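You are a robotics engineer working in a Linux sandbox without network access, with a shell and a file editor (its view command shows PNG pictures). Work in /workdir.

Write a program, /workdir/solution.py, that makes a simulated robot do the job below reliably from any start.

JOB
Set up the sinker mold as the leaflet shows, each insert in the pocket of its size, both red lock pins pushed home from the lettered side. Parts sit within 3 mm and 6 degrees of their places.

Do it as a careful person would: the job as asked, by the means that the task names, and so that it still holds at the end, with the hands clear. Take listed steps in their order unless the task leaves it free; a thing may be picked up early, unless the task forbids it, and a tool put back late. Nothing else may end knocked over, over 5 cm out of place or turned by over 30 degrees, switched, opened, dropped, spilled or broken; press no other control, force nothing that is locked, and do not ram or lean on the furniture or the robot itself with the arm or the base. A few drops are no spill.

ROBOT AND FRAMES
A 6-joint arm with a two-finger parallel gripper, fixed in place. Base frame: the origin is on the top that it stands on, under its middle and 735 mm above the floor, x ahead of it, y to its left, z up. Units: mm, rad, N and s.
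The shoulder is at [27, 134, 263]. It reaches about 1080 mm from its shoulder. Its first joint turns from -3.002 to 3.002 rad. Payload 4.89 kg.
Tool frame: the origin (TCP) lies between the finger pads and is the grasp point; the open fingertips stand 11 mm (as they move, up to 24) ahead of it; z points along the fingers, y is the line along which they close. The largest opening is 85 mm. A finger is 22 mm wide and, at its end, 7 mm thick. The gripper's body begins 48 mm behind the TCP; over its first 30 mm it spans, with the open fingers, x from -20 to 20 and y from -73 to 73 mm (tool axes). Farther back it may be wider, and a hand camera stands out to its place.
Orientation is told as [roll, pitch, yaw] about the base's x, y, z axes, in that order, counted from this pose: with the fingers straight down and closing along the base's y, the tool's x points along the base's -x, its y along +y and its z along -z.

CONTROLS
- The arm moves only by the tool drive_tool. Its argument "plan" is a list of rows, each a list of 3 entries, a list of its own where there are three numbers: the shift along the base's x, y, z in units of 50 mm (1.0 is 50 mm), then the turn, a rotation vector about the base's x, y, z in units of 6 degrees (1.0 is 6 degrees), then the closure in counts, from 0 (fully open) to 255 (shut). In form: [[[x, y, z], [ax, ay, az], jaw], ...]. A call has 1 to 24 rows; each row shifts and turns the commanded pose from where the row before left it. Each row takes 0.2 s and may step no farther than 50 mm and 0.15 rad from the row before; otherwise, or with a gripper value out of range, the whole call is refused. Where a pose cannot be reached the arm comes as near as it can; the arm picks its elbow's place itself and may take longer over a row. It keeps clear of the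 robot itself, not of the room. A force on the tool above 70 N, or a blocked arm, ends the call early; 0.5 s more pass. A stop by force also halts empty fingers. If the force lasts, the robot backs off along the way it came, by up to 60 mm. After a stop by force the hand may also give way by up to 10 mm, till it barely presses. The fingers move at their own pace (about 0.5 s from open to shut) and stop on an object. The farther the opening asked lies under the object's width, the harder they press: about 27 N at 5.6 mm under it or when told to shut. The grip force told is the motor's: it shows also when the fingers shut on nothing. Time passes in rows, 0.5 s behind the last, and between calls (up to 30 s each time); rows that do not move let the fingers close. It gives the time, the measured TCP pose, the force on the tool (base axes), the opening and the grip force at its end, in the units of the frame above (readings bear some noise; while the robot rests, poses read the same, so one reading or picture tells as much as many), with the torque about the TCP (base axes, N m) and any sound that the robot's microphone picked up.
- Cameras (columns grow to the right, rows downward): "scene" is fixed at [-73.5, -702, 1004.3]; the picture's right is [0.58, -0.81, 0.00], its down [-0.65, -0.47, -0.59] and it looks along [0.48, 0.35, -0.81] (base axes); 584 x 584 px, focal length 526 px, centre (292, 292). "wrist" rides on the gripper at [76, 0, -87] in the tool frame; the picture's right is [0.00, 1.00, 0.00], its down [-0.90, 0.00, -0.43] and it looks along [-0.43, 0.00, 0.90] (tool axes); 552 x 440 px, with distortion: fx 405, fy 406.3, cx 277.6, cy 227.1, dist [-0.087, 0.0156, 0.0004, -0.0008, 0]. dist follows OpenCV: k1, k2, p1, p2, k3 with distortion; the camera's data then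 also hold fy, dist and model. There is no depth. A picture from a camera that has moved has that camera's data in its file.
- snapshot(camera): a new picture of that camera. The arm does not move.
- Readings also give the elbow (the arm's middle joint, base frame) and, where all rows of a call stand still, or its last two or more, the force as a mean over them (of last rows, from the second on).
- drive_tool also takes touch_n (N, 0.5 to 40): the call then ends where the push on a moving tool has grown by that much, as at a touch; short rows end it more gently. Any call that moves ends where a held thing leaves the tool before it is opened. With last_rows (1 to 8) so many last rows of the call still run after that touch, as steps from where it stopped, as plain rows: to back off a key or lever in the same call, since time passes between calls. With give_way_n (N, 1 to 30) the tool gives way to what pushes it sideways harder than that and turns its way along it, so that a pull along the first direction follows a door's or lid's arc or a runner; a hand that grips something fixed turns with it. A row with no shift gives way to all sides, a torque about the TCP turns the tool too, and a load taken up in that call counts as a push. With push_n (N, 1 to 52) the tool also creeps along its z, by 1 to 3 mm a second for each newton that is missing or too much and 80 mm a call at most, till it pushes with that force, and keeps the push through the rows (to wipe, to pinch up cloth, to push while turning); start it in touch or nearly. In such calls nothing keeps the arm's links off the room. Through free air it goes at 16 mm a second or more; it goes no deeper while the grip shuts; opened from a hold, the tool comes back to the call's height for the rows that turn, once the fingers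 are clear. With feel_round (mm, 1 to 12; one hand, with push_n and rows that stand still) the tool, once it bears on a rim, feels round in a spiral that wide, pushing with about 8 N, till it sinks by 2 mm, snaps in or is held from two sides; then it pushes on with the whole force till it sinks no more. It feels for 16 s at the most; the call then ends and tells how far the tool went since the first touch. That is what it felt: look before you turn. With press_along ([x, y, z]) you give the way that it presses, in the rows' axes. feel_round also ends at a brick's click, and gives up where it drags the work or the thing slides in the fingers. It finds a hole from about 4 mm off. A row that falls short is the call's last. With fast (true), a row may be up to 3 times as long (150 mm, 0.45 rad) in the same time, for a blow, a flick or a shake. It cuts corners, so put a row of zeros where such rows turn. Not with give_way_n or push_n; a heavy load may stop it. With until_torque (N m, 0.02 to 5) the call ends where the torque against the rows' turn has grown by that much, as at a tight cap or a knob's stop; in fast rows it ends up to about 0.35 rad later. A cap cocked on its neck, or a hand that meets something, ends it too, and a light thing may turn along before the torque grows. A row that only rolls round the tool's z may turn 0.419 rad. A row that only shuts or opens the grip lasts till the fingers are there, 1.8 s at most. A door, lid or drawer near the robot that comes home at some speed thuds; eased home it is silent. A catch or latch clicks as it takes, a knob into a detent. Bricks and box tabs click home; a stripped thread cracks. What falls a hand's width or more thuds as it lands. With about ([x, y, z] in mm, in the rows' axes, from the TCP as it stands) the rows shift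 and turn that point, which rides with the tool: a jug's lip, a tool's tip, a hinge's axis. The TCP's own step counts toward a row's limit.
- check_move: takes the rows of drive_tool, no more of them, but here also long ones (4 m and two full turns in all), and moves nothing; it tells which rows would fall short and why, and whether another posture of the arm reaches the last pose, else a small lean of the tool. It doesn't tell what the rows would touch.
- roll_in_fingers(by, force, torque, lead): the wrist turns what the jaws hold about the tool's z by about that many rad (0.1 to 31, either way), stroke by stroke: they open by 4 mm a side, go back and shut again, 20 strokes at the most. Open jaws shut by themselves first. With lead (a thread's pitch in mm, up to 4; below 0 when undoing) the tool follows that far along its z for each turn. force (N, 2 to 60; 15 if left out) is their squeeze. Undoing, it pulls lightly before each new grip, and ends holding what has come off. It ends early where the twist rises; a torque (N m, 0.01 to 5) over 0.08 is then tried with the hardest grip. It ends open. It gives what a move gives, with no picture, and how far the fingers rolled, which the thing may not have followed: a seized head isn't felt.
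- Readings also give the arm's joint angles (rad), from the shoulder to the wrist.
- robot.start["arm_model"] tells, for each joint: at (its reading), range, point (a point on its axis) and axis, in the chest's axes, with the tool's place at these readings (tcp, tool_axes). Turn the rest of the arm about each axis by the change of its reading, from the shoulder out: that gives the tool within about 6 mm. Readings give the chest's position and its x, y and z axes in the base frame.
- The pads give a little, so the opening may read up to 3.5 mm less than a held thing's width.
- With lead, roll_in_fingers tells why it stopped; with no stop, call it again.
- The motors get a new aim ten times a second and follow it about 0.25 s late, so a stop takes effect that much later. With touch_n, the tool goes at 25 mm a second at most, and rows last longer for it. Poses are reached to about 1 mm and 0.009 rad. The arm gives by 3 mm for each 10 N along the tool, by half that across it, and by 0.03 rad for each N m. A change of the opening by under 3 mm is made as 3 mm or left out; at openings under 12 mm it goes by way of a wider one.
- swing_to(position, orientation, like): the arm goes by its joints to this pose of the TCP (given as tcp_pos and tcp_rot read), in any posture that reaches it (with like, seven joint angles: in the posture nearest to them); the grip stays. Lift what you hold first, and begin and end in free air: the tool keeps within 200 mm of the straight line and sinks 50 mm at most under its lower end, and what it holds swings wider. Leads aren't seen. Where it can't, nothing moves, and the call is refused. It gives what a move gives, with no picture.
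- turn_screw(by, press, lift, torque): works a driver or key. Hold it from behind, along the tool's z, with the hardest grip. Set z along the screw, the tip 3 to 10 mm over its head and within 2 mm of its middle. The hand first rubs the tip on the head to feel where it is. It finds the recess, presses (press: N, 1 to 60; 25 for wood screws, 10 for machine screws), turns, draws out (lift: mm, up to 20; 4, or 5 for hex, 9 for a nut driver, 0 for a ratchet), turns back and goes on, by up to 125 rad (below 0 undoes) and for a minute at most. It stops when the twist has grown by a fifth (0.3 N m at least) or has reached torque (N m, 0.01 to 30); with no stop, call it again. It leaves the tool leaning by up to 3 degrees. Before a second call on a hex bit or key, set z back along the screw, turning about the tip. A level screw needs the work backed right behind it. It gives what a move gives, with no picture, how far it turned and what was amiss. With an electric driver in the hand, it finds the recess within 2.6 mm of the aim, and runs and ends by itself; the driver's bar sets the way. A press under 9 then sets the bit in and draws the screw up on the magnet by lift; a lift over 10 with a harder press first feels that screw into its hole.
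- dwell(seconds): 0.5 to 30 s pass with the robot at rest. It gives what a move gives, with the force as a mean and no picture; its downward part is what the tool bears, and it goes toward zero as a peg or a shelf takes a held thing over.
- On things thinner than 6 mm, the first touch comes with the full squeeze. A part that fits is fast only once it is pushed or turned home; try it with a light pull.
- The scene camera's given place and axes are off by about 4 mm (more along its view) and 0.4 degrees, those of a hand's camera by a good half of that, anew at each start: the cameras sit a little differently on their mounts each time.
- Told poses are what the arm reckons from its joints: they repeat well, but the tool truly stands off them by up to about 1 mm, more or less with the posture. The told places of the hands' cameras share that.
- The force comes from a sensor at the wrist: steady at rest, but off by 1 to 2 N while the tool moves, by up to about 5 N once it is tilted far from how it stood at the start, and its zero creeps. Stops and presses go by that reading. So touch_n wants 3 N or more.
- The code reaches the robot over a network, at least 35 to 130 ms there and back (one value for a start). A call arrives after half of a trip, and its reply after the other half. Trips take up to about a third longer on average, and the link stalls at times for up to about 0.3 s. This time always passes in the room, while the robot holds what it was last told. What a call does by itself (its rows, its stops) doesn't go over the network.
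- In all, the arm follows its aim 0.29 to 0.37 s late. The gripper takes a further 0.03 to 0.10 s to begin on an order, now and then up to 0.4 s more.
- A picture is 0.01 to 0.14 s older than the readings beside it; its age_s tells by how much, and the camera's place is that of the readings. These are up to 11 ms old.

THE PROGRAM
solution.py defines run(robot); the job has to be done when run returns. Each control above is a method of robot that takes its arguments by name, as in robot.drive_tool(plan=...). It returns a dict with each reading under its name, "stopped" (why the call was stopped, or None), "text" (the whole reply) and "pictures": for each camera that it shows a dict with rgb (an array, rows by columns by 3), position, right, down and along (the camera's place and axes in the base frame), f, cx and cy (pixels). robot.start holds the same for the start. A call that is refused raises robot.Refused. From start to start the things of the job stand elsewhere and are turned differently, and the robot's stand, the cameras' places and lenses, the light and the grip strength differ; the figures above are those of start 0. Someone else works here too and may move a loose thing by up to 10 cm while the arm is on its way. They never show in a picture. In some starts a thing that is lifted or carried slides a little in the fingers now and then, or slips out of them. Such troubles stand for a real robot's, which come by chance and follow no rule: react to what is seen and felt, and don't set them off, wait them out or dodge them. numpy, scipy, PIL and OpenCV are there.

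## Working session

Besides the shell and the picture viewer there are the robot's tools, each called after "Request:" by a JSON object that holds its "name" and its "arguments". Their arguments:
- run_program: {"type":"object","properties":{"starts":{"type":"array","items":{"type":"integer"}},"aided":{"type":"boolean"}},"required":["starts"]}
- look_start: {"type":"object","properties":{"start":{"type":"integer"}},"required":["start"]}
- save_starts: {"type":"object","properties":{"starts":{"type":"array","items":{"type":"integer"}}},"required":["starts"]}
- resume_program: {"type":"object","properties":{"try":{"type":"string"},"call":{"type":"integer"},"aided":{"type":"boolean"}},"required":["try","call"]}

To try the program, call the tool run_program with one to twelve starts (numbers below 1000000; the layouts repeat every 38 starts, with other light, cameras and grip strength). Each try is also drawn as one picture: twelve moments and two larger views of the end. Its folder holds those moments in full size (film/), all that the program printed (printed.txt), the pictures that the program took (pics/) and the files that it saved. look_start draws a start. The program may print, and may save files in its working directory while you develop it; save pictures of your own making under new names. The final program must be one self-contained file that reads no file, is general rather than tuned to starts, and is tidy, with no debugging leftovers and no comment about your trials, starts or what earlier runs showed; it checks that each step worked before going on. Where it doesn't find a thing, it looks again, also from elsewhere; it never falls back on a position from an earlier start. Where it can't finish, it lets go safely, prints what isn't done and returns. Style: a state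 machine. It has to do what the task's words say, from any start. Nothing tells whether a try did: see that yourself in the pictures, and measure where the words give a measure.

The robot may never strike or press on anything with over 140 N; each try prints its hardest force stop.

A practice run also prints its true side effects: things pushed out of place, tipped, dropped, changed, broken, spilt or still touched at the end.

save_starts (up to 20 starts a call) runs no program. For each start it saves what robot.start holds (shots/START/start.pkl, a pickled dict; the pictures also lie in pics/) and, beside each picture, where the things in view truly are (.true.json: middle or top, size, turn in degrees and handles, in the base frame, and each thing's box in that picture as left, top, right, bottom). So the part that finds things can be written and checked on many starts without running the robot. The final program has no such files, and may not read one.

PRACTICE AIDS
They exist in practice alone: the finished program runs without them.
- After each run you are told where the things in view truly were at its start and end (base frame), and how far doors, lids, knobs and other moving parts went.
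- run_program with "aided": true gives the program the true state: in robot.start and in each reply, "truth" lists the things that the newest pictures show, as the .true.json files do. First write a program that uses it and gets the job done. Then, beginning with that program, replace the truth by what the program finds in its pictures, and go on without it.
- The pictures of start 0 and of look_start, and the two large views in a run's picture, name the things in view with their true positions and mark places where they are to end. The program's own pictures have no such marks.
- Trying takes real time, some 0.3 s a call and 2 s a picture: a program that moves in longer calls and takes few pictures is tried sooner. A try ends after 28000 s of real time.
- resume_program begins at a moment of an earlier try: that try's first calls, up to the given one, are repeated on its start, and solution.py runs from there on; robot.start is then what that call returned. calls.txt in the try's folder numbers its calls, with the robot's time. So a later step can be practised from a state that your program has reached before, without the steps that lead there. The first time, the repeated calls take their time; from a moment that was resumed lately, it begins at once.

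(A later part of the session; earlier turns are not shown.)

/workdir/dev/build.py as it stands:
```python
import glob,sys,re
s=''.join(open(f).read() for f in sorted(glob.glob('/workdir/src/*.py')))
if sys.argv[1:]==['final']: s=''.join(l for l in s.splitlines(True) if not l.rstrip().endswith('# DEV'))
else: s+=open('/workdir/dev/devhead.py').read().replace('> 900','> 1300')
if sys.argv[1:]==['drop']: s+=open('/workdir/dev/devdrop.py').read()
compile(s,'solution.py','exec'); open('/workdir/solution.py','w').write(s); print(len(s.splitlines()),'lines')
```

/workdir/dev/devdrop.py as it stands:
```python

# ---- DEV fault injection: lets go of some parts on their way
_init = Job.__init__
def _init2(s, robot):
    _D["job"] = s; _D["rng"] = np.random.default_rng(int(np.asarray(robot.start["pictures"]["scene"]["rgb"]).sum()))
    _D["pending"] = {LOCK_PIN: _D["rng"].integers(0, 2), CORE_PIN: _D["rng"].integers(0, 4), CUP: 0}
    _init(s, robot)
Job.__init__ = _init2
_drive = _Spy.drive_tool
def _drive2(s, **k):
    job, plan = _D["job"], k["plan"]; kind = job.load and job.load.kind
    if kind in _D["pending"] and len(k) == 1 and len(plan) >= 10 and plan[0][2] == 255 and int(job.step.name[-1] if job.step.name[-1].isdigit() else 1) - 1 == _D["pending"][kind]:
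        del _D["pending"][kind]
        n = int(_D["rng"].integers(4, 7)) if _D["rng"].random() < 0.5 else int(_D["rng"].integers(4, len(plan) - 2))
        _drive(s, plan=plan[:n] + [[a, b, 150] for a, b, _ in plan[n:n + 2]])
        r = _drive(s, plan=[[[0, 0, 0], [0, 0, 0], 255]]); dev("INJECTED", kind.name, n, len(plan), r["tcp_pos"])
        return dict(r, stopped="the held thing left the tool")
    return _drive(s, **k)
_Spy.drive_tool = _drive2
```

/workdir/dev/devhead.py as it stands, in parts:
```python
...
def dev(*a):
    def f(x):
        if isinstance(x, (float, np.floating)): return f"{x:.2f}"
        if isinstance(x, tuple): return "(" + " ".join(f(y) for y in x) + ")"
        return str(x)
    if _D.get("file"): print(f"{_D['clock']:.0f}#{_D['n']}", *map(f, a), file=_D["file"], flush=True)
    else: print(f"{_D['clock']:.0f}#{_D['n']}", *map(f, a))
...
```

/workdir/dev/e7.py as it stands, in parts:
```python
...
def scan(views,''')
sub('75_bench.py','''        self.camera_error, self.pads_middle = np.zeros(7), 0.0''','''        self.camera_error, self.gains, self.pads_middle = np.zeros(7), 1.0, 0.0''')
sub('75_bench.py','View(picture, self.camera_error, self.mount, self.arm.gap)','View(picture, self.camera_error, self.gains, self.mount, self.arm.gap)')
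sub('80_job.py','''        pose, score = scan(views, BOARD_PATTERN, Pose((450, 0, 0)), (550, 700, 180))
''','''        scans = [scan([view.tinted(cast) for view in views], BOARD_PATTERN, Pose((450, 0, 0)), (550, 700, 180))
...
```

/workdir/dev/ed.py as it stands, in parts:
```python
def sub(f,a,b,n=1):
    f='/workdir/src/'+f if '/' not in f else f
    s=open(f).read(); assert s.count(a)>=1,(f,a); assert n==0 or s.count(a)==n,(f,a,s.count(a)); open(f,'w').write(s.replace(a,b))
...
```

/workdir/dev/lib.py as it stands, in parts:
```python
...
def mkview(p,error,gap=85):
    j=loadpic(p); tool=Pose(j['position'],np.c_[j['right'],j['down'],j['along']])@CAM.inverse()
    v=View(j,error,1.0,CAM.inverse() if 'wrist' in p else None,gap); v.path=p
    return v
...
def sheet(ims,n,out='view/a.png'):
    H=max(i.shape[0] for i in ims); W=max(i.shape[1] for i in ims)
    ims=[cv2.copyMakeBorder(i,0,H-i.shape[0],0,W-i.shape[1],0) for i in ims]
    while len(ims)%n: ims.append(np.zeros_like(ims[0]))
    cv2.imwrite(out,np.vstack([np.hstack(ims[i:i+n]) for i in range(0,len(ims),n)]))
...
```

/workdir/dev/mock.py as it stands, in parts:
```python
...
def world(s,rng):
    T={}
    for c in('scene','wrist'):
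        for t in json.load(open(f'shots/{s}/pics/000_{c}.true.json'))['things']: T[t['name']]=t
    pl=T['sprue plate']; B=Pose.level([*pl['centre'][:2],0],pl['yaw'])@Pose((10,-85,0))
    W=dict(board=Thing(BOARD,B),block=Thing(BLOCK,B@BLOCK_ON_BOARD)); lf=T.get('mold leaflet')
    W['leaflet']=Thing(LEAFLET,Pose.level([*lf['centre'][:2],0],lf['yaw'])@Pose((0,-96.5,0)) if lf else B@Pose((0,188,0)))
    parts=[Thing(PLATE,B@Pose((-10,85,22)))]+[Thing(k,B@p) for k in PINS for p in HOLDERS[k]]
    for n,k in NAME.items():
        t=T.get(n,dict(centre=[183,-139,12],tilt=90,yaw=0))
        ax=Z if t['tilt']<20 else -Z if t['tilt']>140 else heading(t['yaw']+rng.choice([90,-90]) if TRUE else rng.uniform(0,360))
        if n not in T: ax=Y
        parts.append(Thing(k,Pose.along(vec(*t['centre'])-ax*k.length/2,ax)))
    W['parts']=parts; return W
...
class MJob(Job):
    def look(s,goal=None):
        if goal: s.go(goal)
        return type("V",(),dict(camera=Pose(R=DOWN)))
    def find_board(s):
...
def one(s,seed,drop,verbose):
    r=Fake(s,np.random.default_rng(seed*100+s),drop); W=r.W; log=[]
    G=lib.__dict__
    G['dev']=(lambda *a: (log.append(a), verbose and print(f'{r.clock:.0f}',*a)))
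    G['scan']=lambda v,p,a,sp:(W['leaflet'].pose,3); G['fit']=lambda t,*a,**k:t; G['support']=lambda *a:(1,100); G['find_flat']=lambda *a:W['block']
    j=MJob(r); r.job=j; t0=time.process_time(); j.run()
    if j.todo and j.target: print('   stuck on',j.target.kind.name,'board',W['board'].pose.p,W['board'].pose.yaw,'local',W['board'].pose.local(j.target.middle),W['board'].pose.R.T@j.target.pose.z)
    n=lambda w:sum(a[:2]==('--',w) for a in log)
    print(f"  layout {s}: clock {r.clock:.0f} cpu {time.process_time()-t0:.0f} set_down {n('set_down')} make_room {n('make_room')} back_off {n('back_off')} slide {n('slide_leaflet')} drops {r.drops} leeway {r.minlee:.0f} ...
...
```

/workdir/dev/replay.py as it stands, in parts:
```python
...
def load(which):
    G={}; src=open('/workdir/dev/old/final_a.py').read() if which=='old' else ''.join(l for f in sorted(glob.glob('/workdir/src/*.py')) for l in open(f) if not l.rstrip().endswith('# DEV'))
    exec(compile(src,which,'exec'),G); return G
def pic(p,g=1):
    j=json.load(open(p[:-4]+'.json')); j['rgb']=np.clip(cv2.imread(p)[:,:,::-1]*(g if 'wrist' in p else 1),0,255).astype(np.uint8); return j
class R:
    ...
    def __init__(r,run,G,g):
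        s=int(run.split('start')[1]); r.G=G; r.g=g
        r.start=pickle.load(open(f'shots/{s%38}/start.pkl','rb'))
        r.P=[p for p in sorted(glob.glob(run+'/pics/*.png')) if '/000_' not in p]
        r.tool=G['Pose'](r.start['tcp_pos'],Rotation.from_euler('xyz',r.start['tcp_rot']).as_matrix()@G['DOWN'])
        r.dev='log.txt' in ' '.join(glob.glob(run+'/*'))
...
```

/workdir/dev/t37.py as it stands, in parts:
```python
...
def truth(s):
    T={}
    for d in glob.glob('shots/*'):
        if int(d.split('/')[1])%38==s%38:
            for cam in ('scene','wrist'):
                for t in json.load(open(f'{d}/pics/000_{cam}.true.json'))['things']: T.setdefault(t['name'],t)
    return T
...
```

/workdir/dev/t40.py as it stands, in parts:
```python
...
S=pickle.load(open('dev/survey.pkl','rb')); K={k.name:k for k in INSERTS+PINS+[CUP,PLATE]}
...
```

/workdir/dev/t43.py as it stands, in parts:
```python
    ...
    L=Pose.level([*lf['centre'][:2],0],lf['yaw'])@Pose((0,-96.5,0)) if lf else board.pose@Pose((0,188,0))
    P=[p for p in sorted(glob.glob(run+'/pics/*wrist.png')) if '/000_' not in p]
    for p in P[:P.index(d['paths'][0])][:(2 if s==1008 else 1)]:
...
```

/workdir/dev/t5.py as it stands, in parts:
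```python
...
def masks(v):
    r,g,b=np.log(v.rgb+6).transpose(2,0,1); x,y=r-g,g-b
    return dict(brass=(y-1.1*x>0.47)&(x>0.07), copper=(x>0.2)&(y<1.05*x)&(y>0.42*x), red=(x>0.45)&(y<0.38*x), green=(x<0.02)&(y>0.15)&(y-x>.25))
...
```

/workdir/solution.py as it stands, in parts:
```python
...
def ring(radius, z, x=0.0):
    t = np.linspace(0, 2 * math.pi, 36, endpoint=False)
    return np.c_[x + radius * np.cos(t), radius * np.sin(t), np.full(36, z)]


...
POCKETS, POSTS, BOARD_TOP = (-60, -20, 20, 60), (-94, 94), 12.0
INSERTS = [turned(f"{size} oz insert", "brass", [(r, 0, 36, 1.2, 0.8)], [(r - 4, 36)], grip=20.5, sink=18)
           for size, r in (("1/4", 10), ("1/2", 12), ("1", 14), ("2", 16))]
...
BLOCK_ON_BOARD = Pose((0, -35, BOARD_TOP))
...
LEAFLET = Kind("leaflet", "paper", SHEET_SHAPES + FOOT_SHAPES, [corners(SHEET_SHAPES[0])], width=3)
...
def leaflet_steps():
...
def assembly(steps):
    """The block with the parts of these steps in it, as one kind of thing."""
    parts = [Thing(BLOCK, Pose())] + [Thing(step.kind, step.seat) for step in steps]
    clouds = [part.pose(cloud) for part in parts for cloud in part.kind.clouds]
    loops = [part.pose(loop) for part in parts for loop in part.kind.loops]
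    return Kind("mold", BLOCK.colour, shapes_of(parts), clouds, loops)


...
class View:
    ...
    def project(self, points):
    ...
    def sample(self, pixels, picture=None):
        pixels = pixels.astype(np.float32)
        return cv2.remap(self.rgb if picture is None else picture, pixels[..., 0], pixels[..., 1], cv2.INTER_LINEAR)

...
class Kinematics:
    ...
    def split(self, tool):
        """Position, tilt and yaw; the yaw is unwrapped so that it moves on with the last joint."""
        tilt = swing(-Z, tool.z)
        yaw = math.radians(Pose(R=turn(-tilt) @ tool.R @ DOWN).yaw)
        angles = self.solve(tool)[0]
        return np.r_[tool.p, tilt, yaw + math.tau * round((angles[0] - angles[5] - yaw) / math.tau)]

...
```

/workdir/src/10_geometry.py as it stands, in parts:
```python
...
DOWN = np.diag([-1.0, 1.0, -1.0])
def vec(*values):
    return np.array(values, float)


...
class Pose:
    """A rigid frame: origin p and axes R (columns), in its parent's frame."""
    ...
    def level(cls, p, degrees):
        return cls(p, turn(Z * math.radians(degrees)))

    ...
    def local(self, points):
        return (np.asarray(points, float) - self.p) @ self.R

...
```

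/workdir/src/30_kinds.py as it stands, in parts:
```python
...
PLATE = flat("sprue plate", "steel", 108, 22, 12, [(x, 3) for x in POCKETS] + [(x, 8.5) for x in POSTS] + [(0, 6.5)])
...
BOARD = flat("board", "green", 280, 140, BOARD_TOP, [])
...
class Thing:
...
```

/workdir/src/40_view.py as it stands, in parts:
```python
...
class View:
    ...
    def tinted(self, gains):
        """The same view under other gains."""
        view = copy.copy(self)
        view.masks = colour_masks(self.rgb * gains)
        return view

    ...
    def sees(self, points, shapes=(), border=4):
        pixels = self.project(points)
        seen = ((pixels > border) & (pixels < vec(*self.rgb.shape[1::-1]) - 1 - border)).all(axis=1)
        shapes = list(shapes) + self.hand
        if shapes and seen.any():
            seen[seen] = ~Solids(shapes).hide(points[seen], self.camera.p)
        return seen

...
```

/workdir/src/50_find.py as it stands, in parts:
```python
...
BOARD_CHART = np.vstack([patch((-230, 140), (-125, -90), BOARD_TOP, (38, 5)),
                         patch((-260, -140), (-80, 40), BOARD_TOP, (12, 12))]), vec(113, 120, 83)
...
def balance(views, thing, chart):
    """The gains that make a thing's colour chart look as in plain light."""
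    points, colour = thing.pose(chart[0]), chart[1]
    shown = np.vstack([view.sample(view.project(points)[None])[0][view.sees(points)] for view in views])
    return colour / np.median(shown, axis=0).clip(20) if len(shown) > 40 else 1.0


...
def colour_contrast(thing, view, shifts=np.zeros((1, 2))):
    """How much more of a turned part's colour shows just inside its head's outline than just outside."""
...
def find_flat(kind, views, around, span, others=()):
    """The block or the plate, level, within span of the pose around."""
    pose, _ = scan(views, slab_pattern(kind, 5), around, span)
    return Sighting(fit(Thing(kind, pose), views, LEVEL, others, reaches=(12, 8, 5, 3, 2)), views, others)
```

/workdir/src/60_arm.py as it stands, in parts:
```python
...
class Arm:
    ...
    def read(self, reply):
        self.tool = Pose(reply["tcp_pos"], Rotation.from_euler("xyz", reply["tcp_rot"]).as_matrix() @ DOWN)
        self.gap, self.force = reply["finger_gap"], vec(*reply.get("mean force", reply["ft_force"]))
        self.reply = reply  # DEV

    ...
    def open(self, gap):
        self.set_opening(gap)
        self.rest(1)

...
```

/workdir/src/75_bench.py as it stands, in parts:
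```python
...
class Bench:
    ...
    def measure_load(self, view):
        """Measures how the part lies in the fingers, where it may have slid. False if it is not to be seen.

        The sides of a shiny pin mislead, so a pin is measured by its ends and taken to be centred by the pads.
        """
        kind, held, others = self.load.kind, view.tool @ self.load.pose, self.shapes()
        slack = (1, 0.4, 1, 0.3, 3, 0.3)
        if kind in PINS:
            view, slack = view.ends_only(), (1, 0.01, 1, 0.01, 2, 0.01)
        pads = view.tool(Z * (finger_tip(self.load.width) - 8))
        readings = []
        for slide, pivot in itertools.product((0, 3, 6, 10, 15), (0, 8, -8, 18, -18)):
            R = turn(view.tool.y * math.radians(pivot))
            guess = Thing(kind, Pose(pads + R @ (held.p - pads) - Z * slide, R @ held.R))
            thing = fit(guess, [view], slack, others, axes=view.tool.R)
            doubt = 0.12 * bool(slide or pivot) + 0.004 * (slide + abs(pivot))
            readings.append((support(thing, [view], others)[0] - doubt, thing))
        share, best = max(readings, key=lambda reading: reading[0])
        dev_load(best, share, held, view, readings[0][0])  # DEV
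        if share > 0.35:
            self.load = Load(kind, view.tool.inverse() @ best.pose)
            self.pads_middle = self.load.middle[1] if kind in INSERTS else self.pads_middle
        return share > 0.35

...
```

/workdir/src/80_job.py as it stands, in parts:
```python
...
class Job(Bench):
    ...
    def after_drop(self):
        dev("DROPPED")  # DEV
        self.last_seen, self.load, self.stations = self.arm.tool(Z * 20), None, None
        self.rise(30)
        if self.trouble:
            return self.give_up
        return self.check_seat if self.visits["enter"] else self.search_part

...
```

```bash
cd /workdir; python - <<'E'
s=open('dev/replay.py').read()
s=s.replace("np.clip(cv2.imread(p)[:,:,::-1]*(g if 'wrist' in p else 1),0,255)","np.clip(cv2.imread(p)[:,:,::-1]*(g if 'wrist' in p else 1)+(np.random.normal(0,1.8,(440,552,3)) if 'wrist' in p and np.mean(g)<.7 else 0),0,255)")
s=s.replace("        r.tool=G['Pose']","        if s==1008: r.P=r.P[:1]+r.P[4:]\n        r.tool=G['Pose']")
open('dev/replay.py','w').write(s)
E
RUNS="$(ls -d runs/027*)"; (OMP_NUM_THREADS=1 python dev/replay.py new gain .45 .45 .45 $RUNS > dev/a.txt 2>&1 &  OMP_NUM_THREADS=1 python dev/replay.py new $RUNS > dev/b.txt 2>&1; wait); paste -d'\n' dev/b.txt dev/a.txt
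```

```text
start1001 5 [1.01 1.03 1.07] 1:0.83 1/2:0.91 1/4:0.92 2:0.90 C:0.93 C:0.93 C:0.91 C:0.89 L:0.75 L:0.71 CUP:0.79 PL:0.91
start1001 5 [2.27 2.31 2.42] 1:0.82 1/2:0.90 1/4:0.91 2:0.88 C:0.94 C:0.92 C:0.91 C:0.90 L:0.73 L:0.70 CUP:0.72 PL:0.91
start1002 5 [1.04 1.   0.98] 1:0.87 1/2:0.90 1/4:0.87 2:0.80 C:0.91 C:0.91 C:0.89 C:0.84 L:0.69 L:0.67 CUP:0.70 PL:0.89
start1002 5 [2.34 2.24 2.19] 1:0.87 1/2:0.87 1/4:0.84 2:0.79 C:0.91 C:0.90 C:0.89 C:0.86 L:0.68 L:0.66 CUP:0.67 PL:0.88
start1003 5 [1.39 1.46 1.58] 1:0.84 1/2:0.80 1/4:0.90 2:0.91 C:0.93 C:0.92 C:0.91 C:0.89 L:0.74 L:0.71 CUP:0.81 PL:0.94
start1003 5 [3.11 3.27 3.6 ] 1:0.82 1/2:0.77 1/4:0.88 2:0.88 C:0.92 C:0.91 C:0.90 C:0.88 L:0.71 L:0.69 CUP:0.77 PL:0.91
start1004 5 [0.92 0.92 0.92] 1:0.87 1/2:0.91 1/4:0.91 2:0.83 C:0.94 C:0.92 C:0.91 C:0.86 L:0.73 L:0.72 CUP:0.71 PL:0.95
start1004 5 [2.07 2.07 2.08] 1:0.86 1/2:0.90 1/4:0.88 2:0.82 C:0.94 C:0.91 C:0.89 C:0.87 L:0.74 L:0.71 CUP:0.70 PL:0.94
start1005 5 [0.93 0.91 0.88] 1:0.71 1/2:0.66 1/4:0.63 2:0.82 C:0.82 C:0.76 C:0.76 C:0.72 L:0.69 L:0.66 CUP:0.64 PL:0.72
start1005 5 [2.09 2.05 1.98] 1:0.63 1/2:0.65 1/4:0.60 2:0.79 C:0.83 C:0.76 C:0.75 C:0.72 L:0.68 L:0.65 CUP:0.59 PL:0.70
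start1006 5 [0.96 0.97 0.99] 1:0.72 1/2:0.59 1/4:0.81 2:0.76 C:0.89 C:0.84 C:0.79 C:0.76 L:0.81 L:0.63 CUP:0.61 PL:0.75
start1006 5 [2.14 2.17 2.23] 1:0.70 1/2:0.49 1/4:0.76 2:0.76 C:0.90 C:0.84 C:0.78 C:0.77 L:0.79 L:0.63 CUP:0.61 PL:0.76
start1007 3 [1.13 1.2  1.23] 1:0.87 1/2:0.83 1/4:0.81 2:0.87 C:0.89 C:0.84 C:0.82 C:0.81 L:0.67 L:0.63 CUP:0.66 PL:0.86
start1007 3 [2.54 2.69 2.77] 1:0.84 1/2:0.81 1/4:0.79 2:0.84 C:0.89 C:0.82 C:0.81 C:0.80 L:0.65 L:0.64 CUP:0.55 PL:0.86
start1008 3 [0.98 0.99 0.96] 1:0.86 1/2:0.91 1/4:0.85 2:0.81 C:0.93 C:0.90 C:0.89 C:0.86 L:0.77 L:0.70 CUP:0.88 PL:0.90
start1008 3 [2.2  2.23 2.16] 1:0.83 1/2:0.90 1/4:0.85 2:0.75 C:0.93 C:0.90 C:0.88 C:0.85 L:0.74 L:0.70 CUP:0.89 PL:0.88
start1009 3 [1.06 1.06 1.1 ] 1:0.79 1/2:0.87 1/4:0.84 2:0.88 C:0.90 C:0.84 C:0.79 C:0.79 L:0.75 L:0.67 CUP:0.60 PL:0.78
start1009 3 [2.38 2.38 2.48] 1:0.77 1/2:0.84 1/4:0.83 2:0.85 C:0.89 C:0.84 C:0.80 C:0.77 L:0.73 L:0.65 CUP:0.58 PL:0.78
start1010 3 [0.87 0.89 0.87] 1:0.74 1/2:0.88 1/4:0.94 2:0.87 C:0.84 C:0.75 C:0.73 C:0.69 L:0.68 L:0.64 CUP:0.74 PL:0.71
start1010 3 [1.95 1.99 1.95] 1:0.68 1/2:0.81 1/4:0.94 2:0.86 C:0.83 C:0.75 C:0.72 C:0.67 L:0.67 L:0.63 CUP:0.72 PL:0.70
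start1011 3 [1.07 1.1  1.11] 1/2:0.80 1/4:0.80 1/4:0.71 2:0.85 C:0.92 C:0.88 C:0.84 C:0.81 L:0.72 L:0.70 CUP:0.74 PL:0.90
start1011 3 [2.41 2.47 2.52] 1/2:0.76 1/4:0.79 1/4:0.69 2:0.82 C:0.92 C:0.87 C:0.81 C:0.81 L:0.71 L:0.69 CUP:0.72 PL:0.89
start1012 3 [0.99 1.   1.01] 1:0.84 1/2:0.82 1/4:0.84 2:0.70 C:0.91 C:0.86 C:0.85 C:0.79 L:0.71 L:0.62 CUP:0.72 PL:0.82
start1012 3 [2.23 2.24 2.28] 1:0.81 1/2:0.78 1/4:0.79 2:0.69 C:0.90 C:0.87 C:0.83 C:0.79 L:0.67 L:0.61 CUP:0.69 PL:0.80
```

```bash
cd /workdir; cat > dev/t45.py <<'E'
import sys; sys.path.insert(0,'dev')
from t40 import *
rng=np.random.default_rng(0)
for run,d in S.items():
    if '1003' in run: continue
    V=[mkview(p,d['err']) for p in d['paths'][:4]]; board=Thing(BOARD,Pose(*d['board'])); block=Pose(*d['block']); g=balance(V,board,BOARD_CHART)
    W=[mkview(p,d['err']).tinted(g) for p in d['rest'][-6:]]
    W=[v for v in W if v.sees(block(vec((-40,0,60),(40,0,60)))).all() and 150<v.tool.p[2]<260][-2:]; out=[]
    for v in W:
        top=block@Pose((0,0,48)); around=top@Pose.level((*rng.uniform(-70,70,2),0),rng.uniform(-15,15))
        s=find_flat(PLATE,[v],around,(130,130,40)); out.append(f"{top.local(s.pose.p)[:2].round(1)} {s.score:.2f} c{colour_contrast(s,v)[0]:.2f}")
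    print(run[-4:],*out)
E
python dev/t45.py; cat runs/027_start1001/calls.txt | awk '{print $4}' | sort | uniq -c; for d in runs/027*; do echo $d $(tail -1 $d/calls.txt) snaps $(grep -c snapshot $d/calls.txt) other: $(grep -v -E '^[0-9]+ [0-9.]+ s (snapshot|drive_tool)$' $d/calls.txt | head -5); done; cat runs/027_start1001/pics/035_wrist.json
```

```text
1001 [ 0.5 -1. ] 0.74 c0.74 [ 0.1 -0.4] 0.67 c0.71
1002 [-0.8  0.4] 0.72 c0.76 [-0.9  0.6] 0.66 c0.75
1004 [-0.5  0.3] 0.72 c0.74 [-0.5  0.8] 0.68 c0.73
1005 [-1.5  0.5] 0.64 c0.70 [-1.5  1.1] 0.67 c0.73
1006 [-0.1 -1.5] 0.70 c0.73 [ 0.1 -0.5] 0.65 c0.68
1007 [1.5 0.5] 0.68 c0.75 [1.4 0.5] 0.64 c0.73
1008 [ 0.1 -1. ] 0.72 c0.72 [-0.1 -0.7] 0.68 c0.72
1009 [0.5 0.2] 0.66 c0.72 [0.8 0.1] 0.64 c0.72
1010 [-0.6  0.3] 0.69 c0.74 [-1.  1.] 0.66 c0.76
1011 [-1.2 -0.3] 0.72 c0.72 [-1.2  0.4] 0.67 c0.75
1012 [1.1 0.8] 0.66 c0.76 [0.9 1. ] 0.62 c0.73
    231 drive_tool
     54 snapshot
runs/027_start1001 285 533.9 s drive_tool snaps 54 other:
runs/027_start1002 241 448.8 s drive_tool snaps 50 other:
runs/027_start1003 189 406.6 s drive_tool snaps 62 other:
runs/027_start1004 221 422.1 s drive_tool snaps 50 other:
runs/027_start1005 284 572.9 s drive_tool snaps 61 other:
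runs/027_start1006 319 654.3 s drive_tool snaps 65 other:
runs/027_start1007 357 660.9 s drive_tool snaps 63 other:
runs/027_start1008 221 418.9 s drive_tool snaps 51 other:
runs/027_start1009 219 429.4 s drive_tool snaps 50 other:
runs/027_start1010 260 525.6 s drive_tool snaps 54 other:
runs/027_start1011 242 470.2 s drive_tool snaps 55 other:
runs/027_start1012 225 432.0 s drive_tool snaps 48 other:
{"position": [424.1, -447.4, 183.5], "right": [-0.2579, -0.9662, -0.0031], "down": [-0.8723, 0.2315, 0.4307], "along": [-0.4154, 0.1138, -0.9025], "f": 405.0, "cx": 277.6, "cy": 227.1, "fy": 406.3, "dist": [-0.087, 0.0156, 0.0004, -0.0008, 0], "model": "radial", "age_s": 0.025}
```

```bash
cd /workdir; python - <<'E'
import sys; sys.path.insert(0,'dev')
from ed import *
sub('80_job.py','''        dev("DROPPED")  # DEV
''','''        dev("DROPPED")  # DEV
        print(f"The {self.load.kind.name if self.load else LEAFLET.name} slipped out of the fingers.")
''')
sub('75_bench.py','''        if share > 0.35:
            self.load = Load''','''        if share > 0.35:
            if np.linalg.norm(best.pose.p - held.p) > 4:
                print(f"The {kind.name} has shifted in the fingers.")
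            self.load = Load''')
E
python dev/build.py final; awk 'length>120' solution.py; python -m pyflakes solution.py 2>&1 | head; OMP_NUM_THREADS=1 python dev/mock.py 1 0 0 15 19 2>&1 | tail -8
cat > dev/ins.py <<'E'
"""Montage of the last picture in which the four inserts show in the block. usage: ins.py RUNPREFIX"""
import sys; sys.path.insert(0,'dev')
from lib import *
from t37 import truth
ims=[]
for run in sorted(glob.glob(f'runs/{sys.argv[1]}_*')):
    s=int(run.split('start')[1]); pl=truth(s)['sprue plate']; B=Pose.level([*pl['centre'][:2],0],pl['yaw'])@Pose((10,-85,0))@BLOCK_ON_BOARD
    st=leaflet_steps()[:4]; A=assembly(st); best=(0,None,None)
    for p in sorted(glob.glob(run+'/pics/*wrist.png'))[8:]:
        v=mkview(p,np.zeros(7),40); M=B(vec(*[(x,0,48) for x in POCKETS]))
        if v.tool.p[2]>200 or (v.project(M)<5).any() or (v.project(M)>(547,435)).any(): continue
        b=[v.sample(v.project(B(ring(k.width/2-2,48,x)))[None],v.masks['brass']).mean() for k,x in zip(INSERTS,POCKETS)]
        if min(b)>best[0]: best=(min(b),v,p)
    v=best[1]; c=v.project(B(vec(0,0,42))[None])[0]; d=v.project(B(vec(60,0,42))[None])[0]-c
    M=cv2.getRotationMatrix2D(tuple(map(float,c)),math.degrees(math.atan2(d[1],d[0])),120/np.linalg.norm(d)); M[:,2]+=vec(200,110)-c
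    im=cv2.warpAffine(cv2.imread(best[2]),M,(400,220),flags=cv2.INTER_CUBIC); im=(255*(im/255.)**.7).astype(np.uint8)
    cv2.putText(im,f"{s} {os.path.basename(best[2])[:3]}",(4,16),0,.55,(255,255,255),2); ims.append(im)
sheet(ims,4)
E
python dev/ins.py 027
```

```text
1719 lines
python3.13: No module named pyflakes
    for s in L or range(38): one(s,int(sys.argv[1]),float(sys.argv[2]),'v' in sys.argv)
                             ~~~^^^^^^^^^^^^^^^^^^^^^^^^^^^^^^^^^^^^^^^^^^^^^^^^^^^^^^^
  File "/workdir/dev/mock.py", line 76, in one
    j=MJob(r); r.job=j; t0=time.process_time(); j.run()
                                                ~~~~~^^
  File "solution", line 1358, in run
  File "solution", line 1397, in measure_leaflet
AttributeError: type object 'V' has no attribute 'tinted'Traceback (most recent call last):
  File "/workdir/dev/ins.py", line 14, in <module>
    v=best[1]; c=v.project(B(vec(0,0,42))[None])[0]; d=v.project(B(vec(60,0,42))[None])[0]-c
                 ^^^^^^^^^
AttributeError: 'NoneType' object has no attribute 'project'
```

View /workdir/view/a.png

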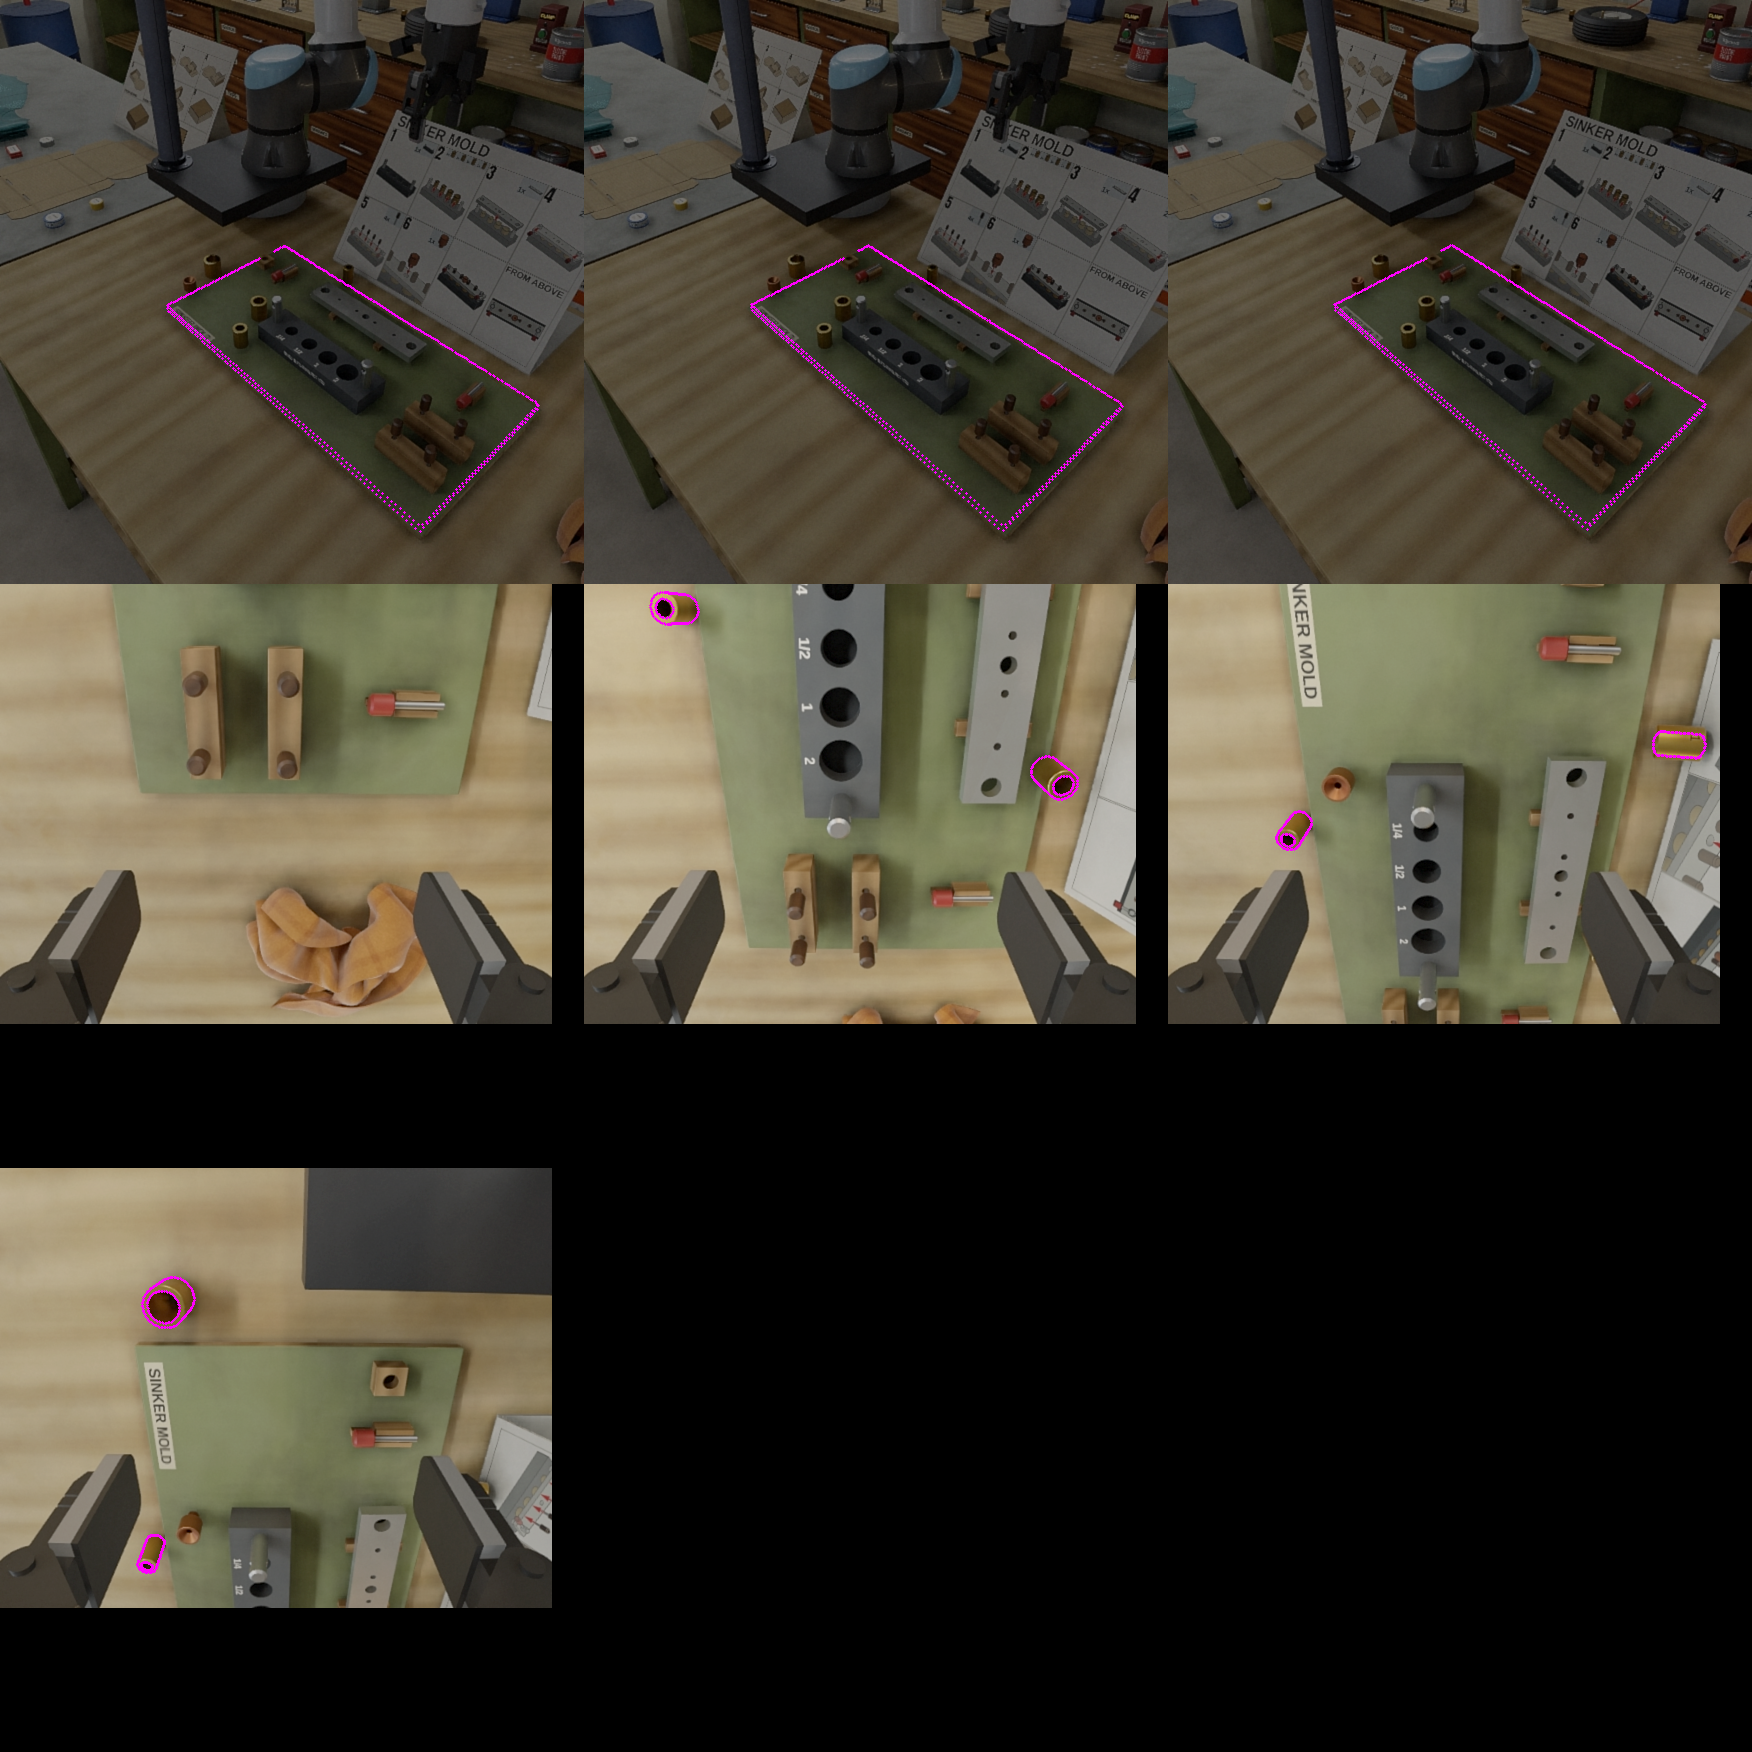

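```bash
cd /workdir; python - <<'E'
s=open('dev/mock.py').read()
s=s.replace('return type("V",(),dict(camera=Pose(R=DOWN)))','return type("V",(),dict(camera=Pose(R=DOWN),tinted=lambda s,g:s))()').replace("G['scan']=","G['balance']=lambda *a:1; G['scan']=")
open('dev/mock.py','w').write(s)
s=open('dev/ins.py').read()
s=s.replace("if v.tool.p[2]>200 or (v.project(M)<5).any() or (v.project(M)>(547,435)).any(): continue","if v.tool.p[2]>200: continue").replace("if min(b)>best[0]: best=(min(b),v,p)","if np.sqrt(b).sum()>best[0]: best=(np.sqrt(b).sum(),v,p)")
open('dev/ins.py','w').write(s)
E
OMP_NUM_THREADS=1 python dev/mock.py 1 0 0 15 19 2>&1 | tail -8; python dev/ins.py 027
```

```text
The mold is set up.
  layout 0: clock 340 cpu 5 set_down 0 make_room 0 back_off 0 slide 2 drops 0 leeway 25
The mold is set up.
  layout 15: clock 334 cpu 6 set_down 0 make_room 0 back_off 0 slide 2 drops 0 leeway 43
The mold is set up.
  layout 19: clock 329 cpu 8 set_down 1 make_room 0 back_off 0 slide 0 drops 0 leeway 3
```

View /workdir/view/a.png

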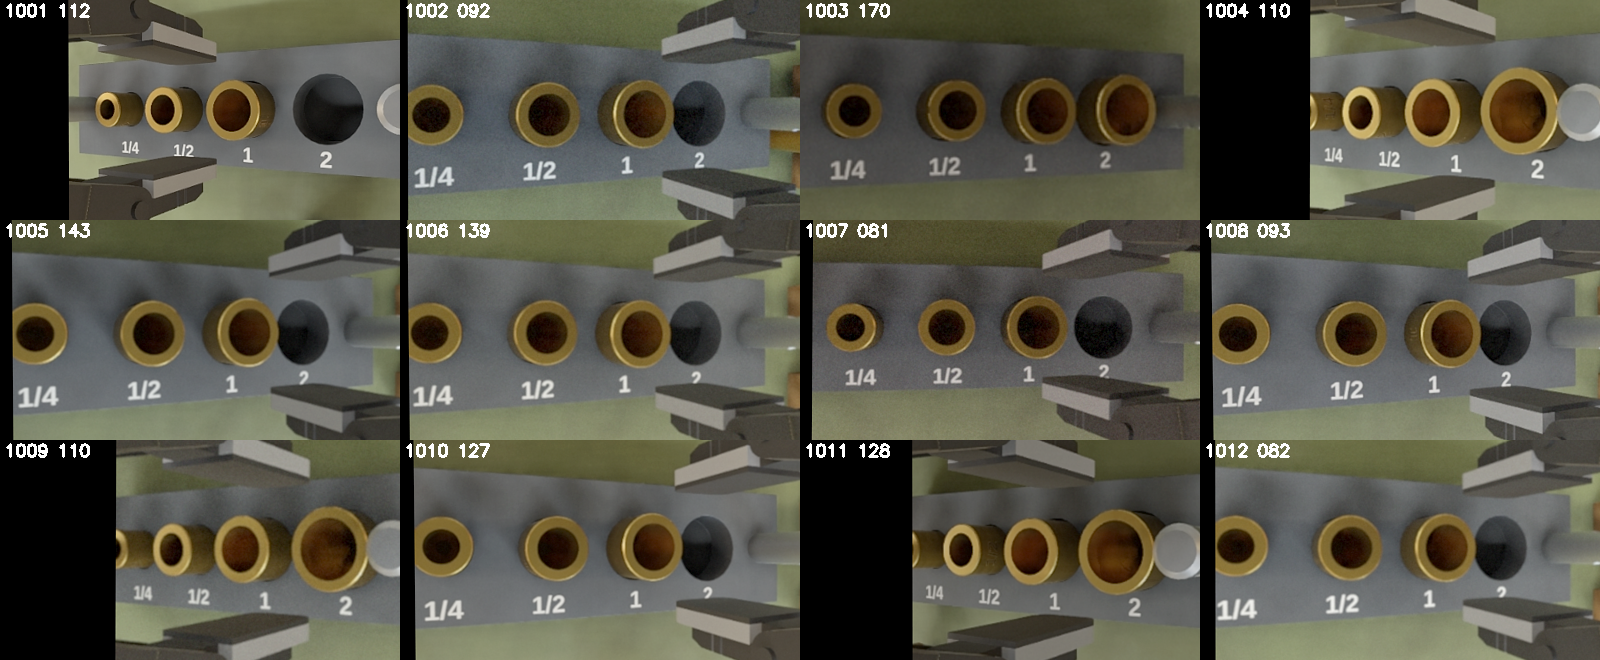

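```bash
cd /workdir; python - <<'E'
s=open('dev/ins.py').read()
a=s.index("    st=leaflet_steps()")
s=s[:a]+'''    best=[(0,None,None)]*2
    for p in sorted(glob.glob(run+'/pics/*wrist.png'))[8:]:
        v=mkview(p,np.zeros(7),40)
        if v.tool.p[2]>200: continue
        b=np.array([v.sample(v.project(B(ring(k.width/2-2,48,x)))[None],v.masks['brass']).mean() for k,x in zip(INSERTS,POCKETS)])
        for i,q in enumerate((b[:3].min(),b[3]*(b[2]+.1))):
            if q>best[i][0]: best[i]=(q,v,p)
    row=[]
    for (q,v,p),x,w in zip(best,(-25,50),(230,160)):
        if v is None: row.append(np.zeros((150,w,3),np.uint8)); continue
        c=v.project(B(vec(x,0,42))[None])[0]; d=v.project(B(vec(x+20,0,42))[None])[0]-v.project(B(vec(x-20,0,42))[None])[0]
        M=cv2.getRotationMatrix2D(tuple(map(float,c)),math.degrees(math.atan2(d[1],d[0])),58/np.linalg.norm(d)); M[:,2]+=vec(w/2,70)-c
        im=cv2.warpAffine(cv2.imread(p),M,(w,150),flags=cv2.INTER_CUBIC); im=(255*(im/255.)**.7).astype(np.uint8)
        cv2.putText(im,f"{s} {os.path.basename(p)[:3]}",(4,14),0,.45,(255,255,255),1); row.append(im)
    ims.append(cv2.copyMakeBorder(np.hstack(row),0,4,0,8,0))
sheet(ims,3)
'''
open('dev/ins.py','w').write(s)
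E
python dev/build.py final; md5sum solution.py; cp solution.py dev/old/final_b.py
```

```text
1719 lines
4702a9f469ae3556ad82e4c4a472651b  solution.py
```

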